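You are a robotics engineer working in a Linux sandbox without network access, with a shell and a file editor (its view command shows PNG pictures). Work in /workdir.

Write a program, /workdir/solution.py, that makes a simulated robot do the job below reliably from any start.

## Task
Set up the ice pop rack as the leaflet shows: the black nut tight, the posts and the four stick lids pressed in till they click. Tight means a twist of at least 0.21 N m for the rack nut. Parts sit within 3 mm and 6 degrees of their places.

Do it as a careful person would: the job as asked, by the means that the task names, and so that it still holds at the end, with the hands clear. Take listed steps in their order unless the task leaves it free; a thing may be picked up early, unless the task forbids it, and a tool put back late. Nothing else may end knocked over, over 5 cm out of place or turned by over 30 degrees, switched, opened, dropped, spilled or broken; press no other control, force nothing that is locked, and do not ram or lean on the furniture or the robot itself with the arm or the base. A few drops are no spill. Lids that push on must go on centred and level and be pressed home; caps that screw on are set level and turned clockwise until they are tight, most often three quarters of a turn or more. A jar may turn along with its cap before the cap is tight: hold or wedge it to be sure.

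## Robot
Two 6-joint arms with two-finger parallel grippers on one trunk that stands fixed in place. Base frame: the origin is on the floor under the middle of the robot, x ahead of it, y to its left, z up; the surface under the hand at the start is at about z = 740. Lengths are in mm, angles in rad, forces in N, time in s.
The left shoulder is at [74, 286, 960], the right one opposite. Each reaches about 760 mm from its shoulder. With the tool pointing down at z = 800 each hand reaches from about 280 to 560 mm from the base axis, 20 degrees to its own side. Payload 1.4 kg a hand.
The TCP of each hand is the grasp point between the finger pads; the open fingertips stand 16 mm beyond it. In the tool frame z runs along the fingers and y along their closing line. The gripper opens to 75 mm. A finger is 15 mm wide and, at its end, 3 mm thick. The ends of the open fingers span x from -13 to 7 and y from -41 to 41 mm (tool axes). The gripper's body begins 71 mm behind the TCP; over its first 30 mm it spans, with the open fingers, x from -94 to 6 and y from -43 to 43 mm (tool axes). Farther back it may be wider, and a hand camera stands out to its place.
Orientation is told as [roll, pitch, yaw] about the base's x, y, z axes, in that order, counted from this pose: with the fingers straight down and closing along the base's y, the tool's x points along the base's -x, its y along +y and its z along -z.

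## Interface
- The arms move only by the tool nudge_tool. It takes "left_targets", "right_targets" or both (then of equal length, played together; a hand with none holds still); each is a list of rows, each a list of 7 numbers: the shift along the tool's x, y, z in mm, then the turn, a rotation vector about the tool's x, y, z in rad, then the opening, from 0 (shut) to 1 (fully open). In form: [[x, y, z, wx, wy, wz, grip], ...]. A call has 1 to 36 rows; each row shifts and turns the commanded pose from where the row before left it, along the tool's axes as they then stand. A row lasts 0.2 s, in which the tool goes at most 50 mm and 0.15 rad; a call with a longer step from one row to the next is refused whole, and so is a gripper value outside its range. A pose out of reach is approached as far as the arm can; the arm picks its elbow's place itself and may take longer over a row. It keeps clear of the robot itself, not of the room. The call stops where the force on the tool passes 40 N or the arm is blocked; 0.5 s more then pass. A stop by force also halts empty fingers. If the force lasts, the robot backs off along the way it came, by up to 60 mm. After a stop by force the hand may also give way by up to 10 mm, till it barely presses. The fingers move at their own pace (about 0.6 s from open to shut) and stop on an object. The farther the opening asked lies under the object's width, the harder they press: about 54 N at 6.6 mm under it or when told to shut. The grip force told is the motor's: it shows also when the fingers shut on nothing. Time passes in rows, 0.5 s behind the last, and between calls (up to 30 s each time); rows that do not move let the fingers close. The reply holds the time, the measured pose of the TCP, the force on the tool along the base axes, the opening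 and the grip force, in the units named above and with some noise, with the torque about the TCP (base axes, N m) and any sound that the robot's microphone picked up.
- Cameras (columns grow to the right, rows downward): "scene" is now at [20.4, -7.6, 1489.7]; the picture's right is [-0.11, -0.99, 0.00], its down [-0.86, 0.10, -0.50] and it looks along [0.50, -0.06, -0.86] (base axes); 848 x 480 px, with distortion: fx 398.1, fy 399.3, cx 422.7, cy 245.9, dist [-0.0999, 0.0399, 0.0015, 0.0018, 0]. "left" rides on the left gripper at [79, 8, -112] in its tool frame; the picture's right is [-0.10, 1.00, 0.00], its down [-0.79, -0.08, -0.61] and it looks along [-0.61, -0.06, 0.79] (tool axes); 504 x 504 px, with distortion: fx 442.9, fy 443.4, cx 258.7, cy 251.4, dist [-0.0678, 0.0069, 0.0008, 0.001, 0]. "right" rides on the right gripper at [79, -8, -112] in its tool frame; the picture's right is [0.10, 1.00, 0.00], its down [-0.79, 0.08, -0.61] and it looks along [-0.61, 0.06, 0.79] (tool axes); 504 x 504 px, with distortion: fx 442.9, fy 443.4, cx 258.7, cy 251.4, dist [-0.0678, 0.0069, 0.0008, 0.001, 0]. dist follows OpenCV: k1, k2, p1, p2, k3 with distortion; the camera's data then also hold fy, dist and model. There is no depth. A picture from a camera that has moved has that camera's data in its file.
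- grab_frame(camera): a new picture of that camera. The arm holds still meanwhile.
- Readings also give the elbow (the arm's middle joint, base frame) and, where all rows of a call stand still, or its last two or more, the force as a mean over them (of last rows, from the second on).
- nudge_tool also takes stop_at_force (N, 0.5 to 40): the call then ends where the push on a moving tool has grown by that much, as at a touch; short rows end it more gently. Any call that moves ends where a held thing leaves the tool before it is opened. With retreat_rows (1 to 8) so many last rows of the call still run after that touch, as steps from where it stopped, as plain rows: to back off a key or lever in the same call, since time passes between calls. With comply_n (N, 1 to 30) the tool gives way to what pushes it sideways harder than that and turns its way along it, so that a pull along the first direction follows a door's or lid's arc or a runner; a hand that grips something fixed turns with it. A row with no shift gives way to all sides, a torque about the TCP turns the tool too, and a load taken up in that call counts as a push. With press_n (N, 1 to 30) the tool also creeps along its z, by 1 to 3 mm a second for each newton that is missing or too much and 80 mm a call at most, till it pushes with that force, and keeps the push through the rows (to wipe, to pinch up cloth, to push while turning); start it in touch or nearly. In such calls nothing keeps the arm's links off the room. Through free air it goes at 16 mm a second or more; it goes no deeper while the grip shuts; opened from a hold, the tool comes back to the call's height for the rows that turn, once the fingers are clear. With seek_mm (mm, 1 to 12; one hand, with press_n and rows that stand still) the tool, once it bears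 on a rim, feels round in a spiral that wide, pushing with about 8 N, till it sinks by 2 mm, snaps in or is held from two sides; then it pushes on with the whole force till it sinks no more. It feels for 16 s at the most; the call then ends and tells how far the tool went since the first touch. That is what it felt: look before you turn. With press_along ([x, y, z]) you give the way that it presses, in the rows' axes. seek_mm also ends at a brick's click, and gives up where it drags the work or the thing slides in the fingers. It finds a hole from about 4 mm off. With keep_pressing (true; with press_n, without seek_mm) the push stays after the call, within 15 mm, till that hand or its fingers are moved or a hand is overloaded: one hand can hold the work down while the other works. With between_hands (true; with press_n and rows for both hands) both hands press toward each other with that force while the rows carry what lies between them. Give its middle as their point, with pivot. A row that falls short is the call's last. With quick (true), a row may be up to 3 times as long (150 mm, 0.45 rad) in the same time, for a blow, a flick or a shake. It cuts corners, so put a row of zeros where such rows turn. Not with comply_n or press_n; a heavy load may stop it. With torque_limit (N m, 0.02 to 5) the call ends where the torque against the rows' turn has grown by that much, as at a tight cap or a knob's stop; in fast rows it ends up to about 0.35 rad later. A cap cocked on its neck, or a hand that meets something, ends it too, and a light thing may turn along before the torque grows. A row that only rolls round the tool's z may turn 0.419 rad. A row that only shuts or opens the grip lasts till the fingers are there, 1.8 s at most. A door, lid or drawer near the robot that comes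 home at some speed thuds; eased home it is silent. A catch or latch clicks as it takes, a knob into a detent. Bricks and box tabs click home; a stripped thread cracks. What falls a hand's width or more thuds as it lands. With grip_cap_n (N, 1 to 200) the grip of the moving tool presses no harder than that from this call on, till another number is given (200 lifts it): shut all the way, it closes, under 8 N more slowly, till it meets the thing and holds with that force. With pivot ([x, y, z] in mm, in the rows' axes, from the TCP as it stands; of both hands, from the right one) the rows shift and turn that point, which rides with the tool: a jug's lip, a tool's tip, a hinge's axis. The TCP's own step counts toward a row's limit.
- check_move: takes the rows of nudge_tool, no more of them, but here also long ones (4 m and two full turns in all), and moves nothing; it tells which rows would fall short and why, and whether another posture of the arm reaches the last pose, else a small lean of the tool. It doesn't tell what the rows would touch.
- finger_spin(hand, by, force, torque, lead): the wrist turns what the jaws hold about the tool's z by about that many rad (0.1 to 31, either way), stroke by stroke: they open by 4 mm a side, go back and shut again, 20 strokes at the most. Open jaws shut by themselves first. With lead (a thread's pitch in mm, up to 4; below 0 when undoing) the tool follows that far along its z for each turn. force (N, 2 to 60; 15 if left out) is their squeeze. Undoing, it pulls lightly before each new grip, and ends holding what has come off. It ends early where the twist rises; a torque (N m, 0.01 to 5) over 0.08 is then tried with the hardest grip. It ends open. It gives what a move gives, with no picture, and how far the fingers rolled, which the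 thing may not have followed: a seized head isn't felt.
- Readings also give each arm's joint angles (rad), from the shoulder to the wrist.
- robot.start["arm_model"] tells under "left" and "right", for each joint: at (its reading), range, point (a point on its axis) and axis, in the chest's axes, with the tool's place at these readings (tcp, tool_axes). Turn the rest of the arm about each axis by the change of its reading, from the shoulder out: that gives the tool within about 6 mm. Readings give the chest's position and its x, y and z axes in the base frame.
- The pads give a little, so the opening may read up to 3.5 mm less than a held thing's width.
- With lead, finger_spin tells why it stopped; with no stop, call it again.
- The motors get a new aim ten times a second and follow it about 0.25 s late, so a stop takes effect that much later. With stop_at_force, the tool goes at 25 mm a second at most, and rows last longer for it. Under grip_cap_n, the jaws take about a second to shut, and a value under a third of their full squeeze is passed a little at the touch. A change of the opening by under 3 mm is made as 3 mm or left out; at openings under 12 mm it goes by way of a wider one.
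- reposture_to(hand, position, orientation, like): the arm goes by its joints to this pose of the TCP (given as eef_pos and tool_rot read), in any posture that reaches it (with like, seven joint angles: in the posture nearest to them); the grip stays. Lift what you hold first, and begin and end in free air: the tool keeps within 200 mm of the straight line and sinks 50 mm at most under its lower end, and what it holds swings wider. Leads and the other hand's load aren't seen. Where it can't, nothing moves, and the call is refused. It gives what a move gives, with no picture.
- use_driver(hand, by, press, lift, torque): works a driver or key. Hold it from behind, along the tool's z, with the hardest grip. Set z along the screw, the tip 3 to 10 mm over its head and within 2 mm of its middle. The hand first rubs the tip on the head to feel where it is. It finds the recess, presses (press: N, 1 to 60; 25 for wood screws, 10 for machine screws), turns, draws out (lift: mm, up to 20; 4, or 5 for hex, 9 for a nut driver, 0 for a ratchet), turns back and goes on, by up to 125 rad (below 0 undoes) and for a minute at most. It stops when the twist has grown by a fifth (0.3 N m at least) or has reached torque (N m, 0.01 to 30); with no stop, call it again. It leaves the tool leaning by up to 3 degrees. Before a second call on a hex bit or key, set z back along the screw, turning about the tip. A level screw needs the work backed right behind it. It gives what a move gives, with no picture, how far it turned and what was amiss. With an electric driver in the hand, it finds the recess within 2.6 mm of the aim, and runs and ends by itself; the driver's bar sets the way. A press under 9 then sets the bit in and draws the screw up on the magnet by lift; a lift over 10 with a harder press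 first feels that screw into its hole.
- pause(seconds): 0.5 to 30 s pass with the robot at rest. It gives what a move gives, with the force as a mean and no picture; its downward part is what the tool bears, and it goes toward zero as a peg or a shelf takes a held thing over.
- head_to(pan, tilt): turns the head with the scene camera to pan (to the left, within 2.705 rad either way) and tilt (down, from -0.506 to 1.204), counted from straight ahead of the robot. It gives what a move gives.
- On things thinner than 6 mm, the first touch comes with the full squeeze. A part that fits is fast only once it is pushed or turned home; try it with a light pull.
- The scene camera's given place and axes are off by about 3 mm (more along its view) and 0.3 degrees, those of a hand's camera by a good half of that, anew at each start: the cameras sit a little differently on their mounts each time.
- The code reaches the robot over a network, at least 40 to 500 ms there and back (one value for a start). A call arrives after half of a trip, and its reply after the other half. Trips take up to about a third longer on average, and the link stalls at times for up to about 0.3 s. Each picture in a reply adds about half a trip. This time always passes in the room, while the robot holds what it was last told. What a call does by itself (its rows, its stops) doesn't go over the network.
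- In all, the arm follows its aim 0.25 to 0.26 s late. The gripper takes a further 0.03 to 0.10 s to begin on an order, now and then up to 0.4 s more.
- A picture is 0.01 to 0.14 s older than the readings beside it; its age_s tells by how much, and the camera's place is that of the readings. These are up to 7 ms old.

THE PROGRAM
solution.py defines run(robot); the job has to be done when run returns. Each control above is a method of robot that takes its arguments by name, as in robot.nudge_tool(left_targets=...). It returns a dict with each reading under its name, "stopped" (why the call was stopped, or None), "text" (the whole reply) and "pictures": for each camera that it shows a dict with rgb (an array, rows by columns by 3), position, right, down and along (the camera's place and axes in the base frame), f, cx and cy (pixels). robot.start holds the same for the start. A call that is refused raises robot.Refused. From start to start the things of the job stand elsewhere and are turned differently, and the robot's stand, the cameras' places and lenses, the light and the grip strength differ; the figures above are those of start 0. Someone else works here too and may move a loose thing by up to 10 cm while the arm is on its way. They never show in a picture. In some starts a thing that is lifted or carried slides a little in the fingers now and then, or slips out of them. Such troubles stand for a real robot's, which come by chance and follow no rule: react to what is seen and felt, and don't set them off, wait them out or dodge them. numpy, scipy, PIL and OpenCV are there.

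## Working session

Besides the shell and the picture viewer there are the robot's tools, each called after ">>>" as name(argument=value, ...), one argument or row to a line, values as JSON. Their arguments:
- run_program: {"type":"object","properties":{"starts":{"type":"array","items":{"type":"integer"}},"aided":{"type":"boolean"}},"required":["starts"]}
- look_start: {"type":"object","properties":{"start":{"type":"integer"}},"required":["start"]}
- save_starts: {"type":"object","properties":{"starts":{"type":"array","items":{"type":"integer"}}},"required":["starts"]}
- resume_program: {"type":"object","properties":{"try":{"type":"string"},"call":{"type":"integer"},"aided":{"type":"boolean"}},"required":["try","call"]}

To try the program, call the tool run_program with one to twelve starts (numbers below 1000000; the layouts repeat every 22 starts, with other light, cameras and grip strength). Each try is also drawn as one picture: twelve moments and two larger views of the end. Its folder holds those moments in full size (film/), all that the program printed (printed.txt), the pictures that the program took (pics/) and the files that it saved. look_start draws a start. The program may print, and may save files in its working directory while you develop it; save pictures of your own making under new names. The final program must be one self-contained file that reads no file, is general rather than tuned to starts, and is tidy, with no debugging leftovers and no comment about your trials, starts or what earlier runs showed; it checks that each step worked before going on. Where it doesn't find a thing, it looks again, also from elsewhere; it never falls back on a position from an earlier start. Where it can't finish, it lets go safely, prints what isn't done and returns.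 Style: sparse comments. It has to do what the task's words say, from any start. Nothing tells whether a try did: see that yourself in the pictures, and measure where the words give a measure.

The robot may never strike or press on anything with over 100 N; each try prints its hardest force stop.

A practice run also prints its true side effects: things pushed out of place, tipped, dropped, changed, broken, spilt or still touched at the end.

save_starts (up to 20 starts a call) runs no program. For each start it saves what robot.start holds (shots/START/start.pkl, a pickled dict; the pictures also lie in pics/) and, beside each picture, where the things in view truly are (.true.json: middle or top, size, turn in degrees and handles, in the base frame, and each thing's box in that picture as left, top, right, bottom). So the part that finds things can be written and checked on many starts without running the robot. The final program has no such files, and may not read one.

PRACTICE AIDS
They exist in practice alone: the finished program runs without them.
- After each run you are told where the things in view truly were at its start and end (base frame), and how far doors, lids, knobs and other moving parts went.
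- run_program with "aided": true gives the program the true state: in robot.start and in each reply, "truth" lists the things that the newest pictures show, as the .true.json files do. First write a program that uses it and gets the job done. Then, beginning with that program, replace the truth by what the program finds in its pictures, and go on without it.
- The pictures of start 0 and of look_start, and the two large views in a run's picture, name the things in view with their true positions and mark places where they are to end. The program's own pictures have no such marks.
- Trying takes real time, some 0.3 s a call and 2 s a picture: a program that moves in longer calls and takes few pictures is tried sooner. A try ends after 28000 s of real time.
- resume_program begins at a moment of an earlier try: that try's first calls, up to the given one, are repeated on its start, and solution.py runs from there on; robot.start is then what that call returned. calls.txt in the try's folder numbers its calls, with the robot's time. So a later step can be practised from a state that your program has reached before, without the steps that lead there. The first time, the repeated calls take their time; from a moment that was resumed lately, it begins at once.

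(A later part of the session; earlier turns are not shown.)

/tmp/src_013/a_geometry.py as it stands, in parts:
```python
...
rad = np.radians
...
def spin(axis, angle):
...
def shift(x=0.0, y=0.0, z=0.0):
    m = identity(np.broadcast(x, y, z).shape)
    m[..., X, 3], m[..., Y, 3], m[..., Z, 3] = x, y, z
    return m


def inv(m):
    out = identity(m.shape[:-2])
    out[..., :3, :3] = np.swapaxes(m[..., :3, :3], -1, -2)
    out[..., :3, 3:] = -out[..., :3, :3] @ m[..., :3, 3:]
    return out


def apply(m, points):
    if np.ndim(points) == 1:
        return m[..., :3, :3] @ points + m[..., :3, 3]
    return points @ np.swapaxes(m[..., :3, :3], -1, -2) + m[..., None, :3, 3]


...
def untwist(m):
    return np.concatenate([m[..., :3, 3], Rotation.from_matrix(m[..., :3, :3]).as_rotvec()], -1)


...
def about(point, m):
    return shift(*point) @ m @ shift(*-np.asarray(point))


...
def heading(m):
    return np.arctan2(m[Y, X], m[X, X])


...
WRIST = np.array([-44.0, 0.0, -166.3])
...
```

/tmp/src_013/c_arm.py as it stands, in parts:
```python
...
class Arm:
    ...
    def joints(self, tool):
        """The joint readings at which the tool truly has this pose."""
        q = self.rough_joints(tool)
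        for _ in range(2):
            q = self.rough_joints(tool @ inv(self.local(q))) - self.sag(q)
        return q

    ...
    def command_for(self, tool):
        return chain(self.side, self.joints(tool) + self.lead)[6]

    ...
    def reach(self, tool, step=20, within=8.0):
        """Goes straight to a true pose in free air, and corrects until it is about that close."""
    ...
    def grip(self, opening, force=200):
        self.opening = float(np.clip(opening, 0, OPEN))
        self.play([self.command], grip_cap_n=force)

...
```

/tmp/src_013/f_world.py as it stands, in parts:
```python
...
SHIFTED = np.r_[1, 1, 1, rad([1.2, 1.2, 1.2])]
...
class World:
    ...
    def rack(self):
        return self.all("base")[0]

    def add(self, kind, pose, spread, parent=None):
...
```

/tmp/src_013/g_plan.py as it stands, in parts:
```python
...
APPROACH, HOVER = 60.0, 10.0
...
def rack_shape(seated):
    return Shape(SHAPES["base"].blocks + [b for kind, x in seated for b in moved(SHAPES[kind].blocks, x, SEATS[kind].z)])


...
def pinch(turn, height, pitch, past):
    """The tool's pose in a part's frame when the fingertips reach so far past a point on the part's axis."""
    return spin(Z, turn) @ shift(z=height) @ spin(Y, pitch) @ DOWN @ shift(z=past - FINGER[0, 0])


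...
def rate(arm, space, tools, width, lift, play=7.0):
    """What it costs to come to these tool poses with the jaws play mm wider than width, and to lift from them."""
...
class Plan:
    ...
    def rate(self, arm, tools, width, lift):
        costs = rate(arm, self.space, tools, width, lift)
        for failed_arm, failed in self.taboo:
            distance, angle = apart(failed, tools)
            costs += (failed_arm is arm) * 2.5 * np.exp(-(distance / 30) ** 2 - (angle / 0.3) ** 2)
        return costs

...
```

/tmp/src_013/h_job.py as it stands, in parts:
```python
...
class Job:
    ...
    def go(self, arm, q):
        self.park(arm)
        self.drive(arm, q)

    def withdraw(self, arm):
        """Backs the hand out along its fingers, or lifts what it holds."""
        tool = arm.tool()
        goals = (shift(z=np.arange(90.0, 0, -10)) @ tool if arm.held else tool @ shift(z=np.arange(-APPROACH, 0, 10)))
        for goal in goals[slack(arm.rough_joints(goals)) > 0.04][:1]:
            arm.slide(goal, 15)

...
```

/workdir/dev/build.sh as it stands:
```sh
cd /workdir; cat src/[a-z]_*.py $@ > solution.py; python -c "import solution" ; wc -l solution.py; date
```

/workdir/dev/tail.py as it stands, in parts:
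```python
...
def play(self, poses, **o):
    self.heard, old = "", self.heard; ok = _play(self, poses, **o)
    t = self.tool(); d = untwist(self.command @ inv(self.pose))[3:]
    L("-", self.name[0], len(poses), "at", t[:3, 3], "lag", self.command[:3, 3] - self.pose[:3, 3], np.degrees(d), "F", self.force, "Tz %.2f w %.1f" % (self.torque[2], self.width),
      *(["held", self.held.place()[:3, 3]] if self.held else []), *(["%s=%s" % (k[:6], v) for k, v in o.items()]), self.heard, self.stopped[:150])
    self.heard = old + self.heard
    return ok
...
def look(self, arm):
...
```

>>> resume_program(
  try="013_start1",
  call=246,
)

```text
start 1: the program ran to its end; ended at 562 s after 45 calls; force stops 0; side effects: none; picture: runs/014_start1/film.png
truly, at the start (base frame, mm): mold plate middle [555.0, -50.0, 756.0], turned -90.0 degrees; round pop mold middle [292.0, 161.0, 784.0], turned -115.0 degrees; round pop mold middle [441.0, 392.0, 784.0], turned 92.0 degrees; flat pop mold middle [623.0, 214.0, 784.0], turned -77.0 degrees; flat pop mold middle [381.0, 386.0, 784.0], turned 171.0 degrees; rack post middle [345.0, 315.0, 793.0], turned -90.0 degrees; rack post middle [345.0, 265.0, 793.0], turned -90.0 degrees; rack nut middle [310.0, 414.0, 751.0], turned 39.0 degrees; round stick lid middle [260.0, -248.0, 763.0], turned -77.0 degrees; flat stick lid middle [545.0, -239.0, 758.0], turned 146.0 degrees; flat stick lid middle [336.0, -265.0, 758.0], turned 61.0 degrees; rack base middle [420.0, -50.0, 793.0], turned -90.0 degrees; mold board middle [425.0, 265.0, 755.0], turned -90.0 degrees; plate rest middle [555.0, -50.0, 747.0], turned -90.0 degrees; lid board middle [425.0, -365.0, 773.0], turned -90.0 degrees
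truly, at the end (base frame, mm): mold plate middle [420.0, -50.0, 830.0], turned -90.0 degrees; round pop mold middle [292.0, 161.0, 784.0], turned -115.0 degrees; round pop mold middle [441.0, 392.0, 784.0], turned 92.0 degrees; flat pop mold middle [623.0, 214.0, 784.0], turned -77.0 degrees; flat pop mold middle [381.0, 386.0, 784.0], turned 171.0 degrees; rack post middle [420.0, -192.0, 794.0], turned -79.0 degrees; rack post middle [420.0, 92.0, 794.0], turned -120.0 degrees; rack nut middle [420.0, -50.0, 844.0], turned -80.0 degrees; round stick lid middle [260.0, -248.0, 763.0], turned -77.0 degrees; flat stick lid middle [545.0, -239.0, 758.0], turned 146.0 degrees; flat stick lid middle [336.0, -265.0, 758.0], turned 61.0 degrees; rack base middle [420.0, -50.0, 793.0], turned -90.0 degrees; plate rest middle [555.0, -50.0, 747.0], turned -90.0 degrees; mold board middle [425.0, 265.0, 755.0], turned -90.0 degrees; lid board middle [425.0, -365.0, 773.0], turned -90.0 degrees; ice pop rack leaflet middle [798.0, 66.0, 873.0], turned -86.0 degrees
cmd 0.02 real 0.005 Tz -0.07 F [ 0.2 -0.3 -0.5] w 28.6 
cmd 0.04 real 0.027 Tz -0.06 F [1.7 1.2 0.6] w 28.6 
cmd 0.06 real 0.046 Tz -0.08 F [1.4 1.6 0.1] w 28.6 
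cmd 0.08 real 0.069 Tz -0.05 F [2.7 0.8 1.9] w 28.6 
cmd 0.10 real 0.088 Tz -0.05 F [2.1 0.6 1.2] w 28.6 
cmd 0.12 real 0.107 Tz -0.07 F [-2.4 -1.9  0.6] w 28.6 
cmd 0.14 real 0.132 Tz -0.11 F [-0.1 -1.3 -0.6] w 28.6 
cmd 0.16 real 0.146 Tz -0.10 F [ 0.6 -0.9 -0.3] w 28.6 
cmd 0.18 real 0.168 Tz -0.08 F [-2.2 -2.2  0.2] w 28.6 
cmd 0.25 real 0.245 Tz -0.07 F [-2.2 -1.4  0.9] w 28.6 
cmd 0.35 real 0.339 Tz -0.07 F [ 1.2 -0.3  0. ] w 28.6 
cmd 0.45 real 0.443 Tz -0.03 F [0.5 0.6 0.8] w 28.6 
cmd 0.55 real 0.541 Tz 0.01 F [-1.2 -2.9  0.3] w 28.6 
cmd 0.65 real 0.645 Tz -0.08 F [ 1.5 -0.3  0.3] w 28.6 
cmd 0.60 real 0.611 Tz 0.01 F [-0.4 -2.   0.4] w 28.6 
cmd 0.54 real 0.556 Tz 0.02 F [ 0.3 -0.8  0.4] w 28.6 
cmd 0.48 real 0.494 Tz 0.05 F [ 0.4 -1.1 -1. ] w 28.6 
cmd 0.42 real 0.430 Tz 0.04 F [-0.3 -0.3 -0.2] w 28.6 
cmd 0.36 real 0.372 Tz 0.02 F [0.9 0.8 1. ] w 28.6 
cmd 0.30 real 0.311 Tz 0.02 F [0.3 0.  1. ] w 28.6 
cmd 0.24 real 0.255 Tz 0.02 F [1.3 0.9 0. ] w 28.6 
cmd 0.18 real 0.193 Tz 0.07 F [0.6 0.6 2.2] w 28.6 
cmd 0.12 real 0.139 Tz 0.09 F [ 1.9 -1.8  1.3] w 28.6 
cmd 0.06 real 0.080 Tz 0.08 F [ 0.  -1.  -0.3] w 28.6 
cmd 0.00 real 0.023 Tz 0.09 F [2.  1.3 1. ] w 28.6 
cmd -0.06 real -0.036 Tz 0.12 F [2.7 0.5 1. ] w 28.6 
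cmd -0.12 real -0.093 Tz 0.13 F [ 1.8 -0.3  0.9] w 28.6 
cmd -0.18 real -0.155 Tz 0.16 F [-0.4 -2.2 -0.1] w 28.6 
cmd -0.24 real -0.211 Tz 0.19 F [ 1.4 -0.8  1.2] w 28.6 
cmd -0.30 real -0.270 Tz 0.21 F [ 2.6 -1.4  3.5] w 28.6 
cmd -0.36 real -0.326 Tz 0.22 F [ 0.1 -2.1 -1.4] w 28.5 
cmd -0.42 real -0.384 Tz 0.23 F [1.8 0.3 1.5] w 28.5 
cmd -0.48 real -0.444 Tz 0.33 F [ 0.7 -2.1  3.6] w 28.5 
cmd -0.54 real -0.504 Tz 0.23 F [-0.9 -2.9  0.6] w 28.5 
cmd -0.60 real -0.559 Tz 0.33 F [-0.7 -2.6 -0.1] w 28.5
```

```bash
cd /workdir; cat > dev/x_nut.py <<'EOF'

RESUME = "/workdir/runs/013_start1/state_0246.pkl"
def resumed(job):
    w = job.world
    job.seated.pop(); w.rack.shape = w.shapes["base"] = rack_shape(job.seated)
    nut = w.add("nut", w.rack.pose @ shift(z=93), SHIFTED, w.rack)
    arm = w.arms[1]
    def sweep(pitch, turns, limit):
        space = w.space([nut]); T = -np.arange(0, 4 * np.pi, 0.035); poses = pinch(T, 15, rad(pitch), 7)
        free = rate(arm, space, w.rack.pose @ shift(z=96) @ poses, 29, 0, 17) < 0.9
        a, b = max(np.flatnonzero(np.diff(np.r_[0, free, 0])).reshape(-1, 2), key=lambda e: e[1] - e[0])
        pose = poses[(a + b) // 2]; print("pitch", pitch, "stroke", (b - a) * .035)
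        job.go(arm, arm.joints(w.rack.pose @ shift(z=93) @ pose @ shift(z=-APPROACH))); w.look(arm)
        print("rack", w.rack.pose[:3, 3], np.degrees(heading(w.rack.pose)))
        tool = w.rack.pose @ shift(z=93) @ pose
        arm.grip(46); arm.reach(tool, 12, 1.5); arm.grip(0)
        axis = apply(w.rack.pose, np.zeros(3)); t0 = arm.tool(); cur = 0.0
        for a in turns:
            rows = [arm.command_for(about(axis, spin(Z, x)) @ shift(z=-1.5) @ tool) for x in (0.5 * (cur + a), a)]; cur = a
            arm.play(rows + rows[-1:] * 2)
            r = apply(arm.tool(), WRIST) - arm.tool()[:3, 3]
            print("%.2f %.3f Tz %.2f Tw %.2f F %s %s" % (a, untwist(arm.tool() @ inv(t0))[5], arm.torque[2], arm.torque[2] - np.cross(r, arm.force)[2] / 1000, arm.force, arm.heard))
            if arm.torque[2] > limit or "crack" in arm.heard: break
        arm.grip(46); job.withdraw(arm); w.look(arm)
        print("rack", w.rack.pose[:3, 3], np.degrees(heading(w.rack.pose)))
    sweep(-45, [.1, .2, .3, .4, .5, .6, *np.arange(.5, -.65, -.1)], 0.7)
    sweep(-15, np.arange(-.1, -1.5, -.1), 1.3)
    job.leave = lambda: None
EOF
sh dev/build.sh dev/tail.py dev/x_nut.py
```

```text
2138 solution.py
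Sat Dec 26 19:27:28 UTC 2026
```

>>> resume_program(
  try="013_start1",
  call=246,
)

```text
start 1: the program ran to its end; ended at 585 s after 51 calls; force stops 0; side effects: none; picture: runs/015_start1/film.png
truly, at the start (base frame, mm): mold plate middle [555.0, -50.0, 756.0], turned -90.0 degrees; round pop mold middle [292.0, 161.0, 784.0], turned -115.0 degrees; round pop mold middle [441.0, 392.0, 784.0], turned 92.0 degrees; flat pop mold middle [623.0, 214.0, 784.0], turned -77.0 degrees; flat pop mold middle [381.0, 386.0, 784.0], turned 171.0 degrees; rack post middle [345.0, 315.0, 793.0], turned -90.0 degrees; rack post middle [345.0, 265.0, 793.0], turned -90.0 degrees; rack nut middle [310.0, 414.0, 751.0], turned 39.0 degrees; round stick lid middle [260.0, -248.0, 763.0], turned -77.0 degrees; flat stick lid middle [545.0, -239.0, 758.0], turned 146.0 degrees; flat stick lid middle [336.0, -265.0, 758.0], turned 61.0 degrees; rack base middle [420.0, -50.0, 793.0], turned -90.0 degrees; mold board middle [425.0, 265.0, 755.0], turned -90.0 degrees; plate rest middle [555.0, -50.0, 747.0], turned -90.0 degrees; lid board middle [425.0, -365.0, 773.0], turned -90.0 degrees
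truly, at the end (base frame, mm): mold plate middle [420.0, -50.0, 830.0], turned -90.0 degrees; round pop mold middle [292.0, 161.0, 784.0], turned -115.0 degrees; round pop mold middle [441.0, 392.0, 784.0], turned 92.0 degrees; flat pop mold middle [623.0, 214.0, 784.0], turned -77.0 degrees; flat pop mold middle [381.0, 386.0, 784.0], turned 171.0 degrees; rack post middle [420.0, -192.0, 794.0], turned -79.0 degrees; rack post middle [421.0, 92.0, 794.0], turned -120.0 degrees; rack nut middle [420.0, -50.0, 844.0], turned -120.0 degrees; round stick lid middle [432.0, -484.0, 763.0], turned -157.0 degrees; round stick lid middle [260.0, -248.0, 763.0], turned -77.0 degrees; flat stick lid middle [545.0, -239.0, 758.0], turned 146.0 degrees; flat stick lid middle [336.0, -265.0, 758.0], turned 61.0 degrees; rack base middle [420.0, -50.0, 793.0], turned -90.0 degrees; plate rest middle [555.0, -50.0, 747.0], turned -90.0 degrees; mold board middle [425.0, 265.0, 755.0], turned -90.0 degrees; lid board middle [425.0, -365.0, 773.0], turned -90.0 degrees
pitch -45 stroke 2.8350000000000004
rack [426.3 -47.2 739.9] -89.7844530150976
0.10 0.095 Tz -0.08 Tw -0.17 F [ 1.4 -0.2  1.7] 
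0.20 0.194 Tz -0.06 Tw -0.02 F [-1.2 -0.6  1.4] 
0.30 0.300 Tz 0.00 Tw -0.02 F [-0.3 -0.8  0.3] 
0.40 0.395 Tz -0.05 Tw -0.09 F [ 2.1  2.3 -0.2] 
0.50 0.492 Tz -0.03 Tw -0.07 F [0.6 0.1 0.5] 
0.60 0.590 Tz -0.06 Tw -0.12 F [1.1 0.9 0. ] 
0.50 0.511 Tz 0.01 Tw -0.12 F [1.9 0.5 1.2] 
0.40 0.419 Tz 0.01 Tw 0.07 F [-0.4  0.6 -0.1] 
0.30 0.321 Tz 0.00 Tw 0.11 F [-1.9 -0.4  4.5] 
0.20 0.217 Tz 0.00 Tw -0.02 F [-1.  -1.4  1.8] 
0.10 0.121 Tz 0.07 Tw 0.06 F [-1.9 -1.8  1.9] 
0.00 0.020 Tz 0.06 Tw 0.05 F [0.5 0.2 1.8] 
-0.10 -0.072 Tz 0.03 Tw 0.12 F [-0.4  1.  -1. ] 
-0.20 -0.179 Tz 0.06 Tw 0.05 F [ 0.3  0.  -0.2] 
-0.30 -0.267 Tz 0.18 Tw 0.21 F [0.8 0.6 0.1] 
-0.40 -0.369 Tz 0.12 Tw 0.09 F [-1.6 -0.7  0.5] 
-0.50 -0.467 Tz 0.09 Tw 0.02 F [-0.4 -0.9  1.4] 
-0.60 -0.576 Tz 0.17 Tw 0.16 F [ 0.7 -0.1  1.7] 
rack [426.2 -47.2 739.9] -89.78340184054643
pitch -15 stroke 3.22
rack [426.1 -47.3 739.9] -89.82104408551466
-0.10 -0.060 Tz 0.35 Tw 0.35 F [1.4 0.2 2.3] 
-0.20 -0.163 Tz 0.34 Tw 0.34 F [-1.1 -0.7  1. ] 
-0.30 -0.265 Tz 0.31 Tw 0.31 F [-1.  -0.4  2.5] 
-0.40 -0.349 Tz 0.47 Tw 0.47 F [ 2.4 -0.7  3.9] 
-0.50 -0.439 Tz 0.56 Tw 0.56 F [-0.5 -0.9  4.6] 
-0.60 -0.531 Tz 0.63 Tw 0.63 F [1.5 0.3 4. ] 
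-0.70 -0.623 Tz 0.70 Tw 0.70 F [-1.   0.2  2.2] 
-0.80 -0.715 Tz 0.79 Tw 0.79 F [ 0.5 -1.3  2.6] 
-0.90 -0.806 Tz 0.84 Tw 0.84 F [0.2 0.4 2.6] 
-1.00 -0.896 Tz 0.93 Tw 0.93 F [1.9 1.4 5.3] 
-1.10 -1.036 Tz 0.58 Tw 0.58 F [ 0.5 -0.7  3.2] 
-1.20 -1.147 Tz 0.51 Tw 0.51 F [-0.8 -2.1  1.6] 
-1.30 -1.261 Tz 0.37 Tw 0.37 F [-1.2 -1.1  2.4] 
-1.40 -1.346 Tz 0.53 Tw 0.53 F [-2.2 -2.6 -0.6] 
rack [426.2 -47.1 739.9] -89.81541918250912
```

```bash
cd /workdir; grep -n -B6 -A14 "SETBACK the right arm was stopped" runs/013_start1/log.txt runs/013_start2/log.txt -h | cut -c1-250; grep -n -B6 -A5 "lies otherwise" runs/013_start2/log.txt | cut -c1-250
```

```text
659-551 1014.0      - r 6 at [ 278.6 -535.6  763.4] lag [ 2.   0.8 -1.4] [-0.1 -0.2 -0.1] F [-0.4  0.  -0.1] Tz 0.03 w 32.1 stop_a=10  
660-552 1015.2      - r 1 at [ 279.5 -535.7  763.3] lag [ 1.1  0.9 -1.3] [-0.1  0.2  0.1] F [-0.5  0.   0.2] Tz -0.02 w 15.8 grip_c=200  
661-553 1016.7      - r 4 at [ 278.2 -535.   786.5] lag [0.9 1.4 0.4] [0.1 0.  0.1] F [-0.7 -0.3 -1. ] Tz 0.00 w 15.8 held [ 292.1 -511.1  783.4]  
662-554   0.0      look 0.2s flat lid 0.69 d1.8;
663-554   0.0    J.put flat lid[ 293.  -510.2  783.4] l107 right w18 pitch80 skew0 cost4.5
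664-555 1020.5      - r 27 at [ 407.  -497.2  833.8] lag [0. 0. 0.] [0. 0. 0.] F [ 1.  -0.6 -1. ] Tz -0.04 w 0.0 held [ 406.5 -474.7  814.8]  stopped in row 13 (right hand): the held thing left the tool; the commanded pose is now the measured one
665:555 1020.5      !! SETBACK the right arm was stopped: stopped in row 13 (right hand): the held thing left the tool; the commanded pose is now the measured one
666-555 1020.5  J.let_go right
667-555 1020.5    W.lose flat lid[ 406.6 -475.   814.9] l63
668-556 1021.7    - r 1 at [ 406.8 -497.3  833.4] lag [0.2 0.1 0.4] [-0.1  0.   0.1] F [0.2 0.3 0.4] Tz -0.02 w 13.9 grip_c=200  
669-556 1021.7  J.install flat lid
670-556 1021.7    J.scan (39, 3) 2
671-557 1024.6      - r 10 at [ 322.2 -440.5  916.1] lag [ 1.2  0.9 -0.2] [-0.2  0.2  0.1] F [-0.5 -0.5 -0.1] Tz -0.01 w 75.0  
672-558   0.0      look 0.1s lid board 0.81 d0.3;
673-559 1031.2      - r 27 at [ 377.1 -459.5  915. ] lag [ 0.4 -1.3  0.7] [-0.3 -0.1  0.3] F [ 0.  -0.2  1. ] Tz -0.03 w 75.0  
674-560   0.0      look 0.1s lid board 0.57 d1.2;
675-560   0.0    J.pick flat lid[ 499.9 -467.2  759.6] l107 right w10 pitch120 skew0 cost11.5
676-561 1038.2      - r 18 at [ 469.8 -446.1  832.4] lag [-0.5 -0.5 -0.1] [ 0.3  0.  -0.2] F [-1.   0.2  0.1] Tz 0.01 w 75.0  
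677-562   0.0      look 0.2s lid board 0.87 d1.5; flat lid 0.84 d2.4;
678-563 1040.0      - r 1 at [ 470.5 -446.1  833.3] lag [-0.6 -0.  -0.6] [-0.   0.2  0.1] F [0.4 0.7 0.7] Tz -0.01 w 23.8 grip_c=200  
679-564 1042.0      - r 6 at [ 475.5 -450.7  794.2] lag [ 0.4 -1.2 -1.9] [-0.2  0.2  0.2] F [-0.8  0.2  0.3] Tz 0.00 w 23.8  
--
516-421 821.0      - r 6 at [ 461.9 -290.6  771.7] lag [ 0.5 -2.6  0.1] [-0.3 -0.4  0. ] F [ 0.  -0.7  0.8] Tz -0.01 w 24.2 stop_a=10  
517-422 822.1      - r 1 at [ 462.4 -291.2  770.7] lag [-0.  -2.   1.1] [-0.2 -0.5 -0.2] F [-0.7  0.4  0.7] Tz 0.00 w 8.9 grip_c=200  
518-423 823.6      - r 4 at [ 463.6 -291.9  794.9] lag [ 0.1 -1.9  1.4] [-0.2 -0.3 -0. ] F [ 0.   0.6 -0.1] Tz 0.00 w 8.9 held [ 446.8 -285.8  782.8]  
519-424   0.0      look 0.3s lid board 0.75 d0.6; flat lid 0.94 d0.3; flat lid 0.67 d0.7;
520-424   0.0    J.put flat lid[ 446.6 -285.5  782.4] l107 right w10 pitch70 skew0 cost11.8
521-425 825.9      - r 16 at [ 408.9 -296.   868.2] lag [0. 0. 0.] [0. 0. 0.] F [-1.1 -0.1  0. ] Tz 0.04 w 0.0 held [ 392.4 -289.1  856.4]  stopped in row 6 (right hand): the held thing left the tool; the commanded pose is now the measured one
522:425 825.9      !! SETBACK the right arm was stopped: stopped in row 6 (right hand): the held thing left the tool; the commanded pose is now the measured one
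523-425 825.9  J.let_go right
524-425 825.9    W.lose flat lid[ 392.2 -289.   856.3] l106
525-426 827.0    - r 1 at [ 408.9 -295.8  868.2] lag [ 0.  -0.2  0. ] [-0.   0.   0.1] F [-0.9  0.3 -0.7] Tz -0.01 w 14.0 grip_c=200  
526-426 827.0  J.install flat lid
527-426 827.0    J.scan (40, 3) 2
528-427 831.6      - r 19 at [ 300.7 -308.4  965.7] lag [-0.3 -0.2  0.1] [-0.2  0.   0.4] F [-0.5  0.1 -0.8] Tz 0.01 w 75.0  
529-428   0.0      look 0.2s lid board 0.83 d1.8;
530-429 837.1      - r 22 at [ 405.8 -239.9  927.7] lag [-0.8  0.2  0.4] [ 0.1  0.1 -0.2] F [-2.8  0.5 -0.6] Tz -0.02 w 75.0  
531-430   0.0      look 0.5s base 0.78 d0.6; BAD lid board 0.34/0.42
532-430   0.0    J.pick flat lid[ 401.8 -286.1  758.9] l106 right w18 pitch70 skew0 cost7.5
533-431 846.9      - r 14 at [ 334.3 -261.7  808. ] lag [-0.6 -0.1 -0.6] [-0.1  0.2  0.1] F [-0.1  0.   1.1] Tz 0.02 w 75.0  
534-432   0.0      look 0.3s lid board 0.80 d0.7; flat lid 0.88 d0.6;
535-433 849.0      - r 1 at [ 334.2 -261.9  808.3] lag [-0.6  0.1 -0.7] [-0.1  0.2  0.2] F [-0.9 -0.1 -0.5] Tz 0.01 w 31.4 grip_c=200  
536-434 850.9      - r 6 at [ 355.1 -270.3  774.2] lag [-0.1 -0.1 -0.1] [-0.1 -0.   0. ] F [-0.9  0.4  0.9] Tz 0.02 w 31.4  
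163-122   0.0  J.install nut
164-122   0.0    J.pick nut[421.8 398.  750.7] l0 left w29 pitch20 skew0 cost0.1
165-123 225.6      - r 13 at [ 205.9 -475.3  977.4] lag [-0.3  0.6  0.1] [-0.2 -0.4  0.3] F [-0.1  0.5 -1.4] Tz 0.01 w 75.0  
166-124 229.5      - l 16 at [406.5 416.6 819.5] lag [ 1.5  0.2 -0.7] [-0.1 -0.3 -0.2] F [-0.2  0.4  0.5] Tz 0.02 w 74.6  
167-125   0.0      look 0.4s mold board 0.75 d1.6; flat mold 0.75 d2.4; nut 0.62 d1.6;
168-125   0.0      W.lose nut[422.3 398.1 750.5] l0
169:125   0.0      !! SETBACK the nut lies otherwise than expected
170-125   0.0  J.install nut
171-125   0.0    J.pick nut[422.5 397.9 750.1] l0 left w29 pitch20 skew0 cost0.1
172-126 233.2      - l 8 at [398.4 401.  818.5] lag [1.2 0.8 0.4] [0.  0.  0.2] F [ 0.8  1.4 -0.4] Tz -0.02 w 74.6  
173-127   0.0      look 0.2s mold board 0.81 d0.8; flat mold 0.81 d1.4; nut 0.62 d0.9;
174-128 234.8      - l 1 at [399.  402.1 819. ] lag [ 0.5  0.2 -0.2] [-0.1  0.   0.2] F [ 0.  -1.2 -0.6] Tz -0.04 w 42.6 grip_c=200  
```

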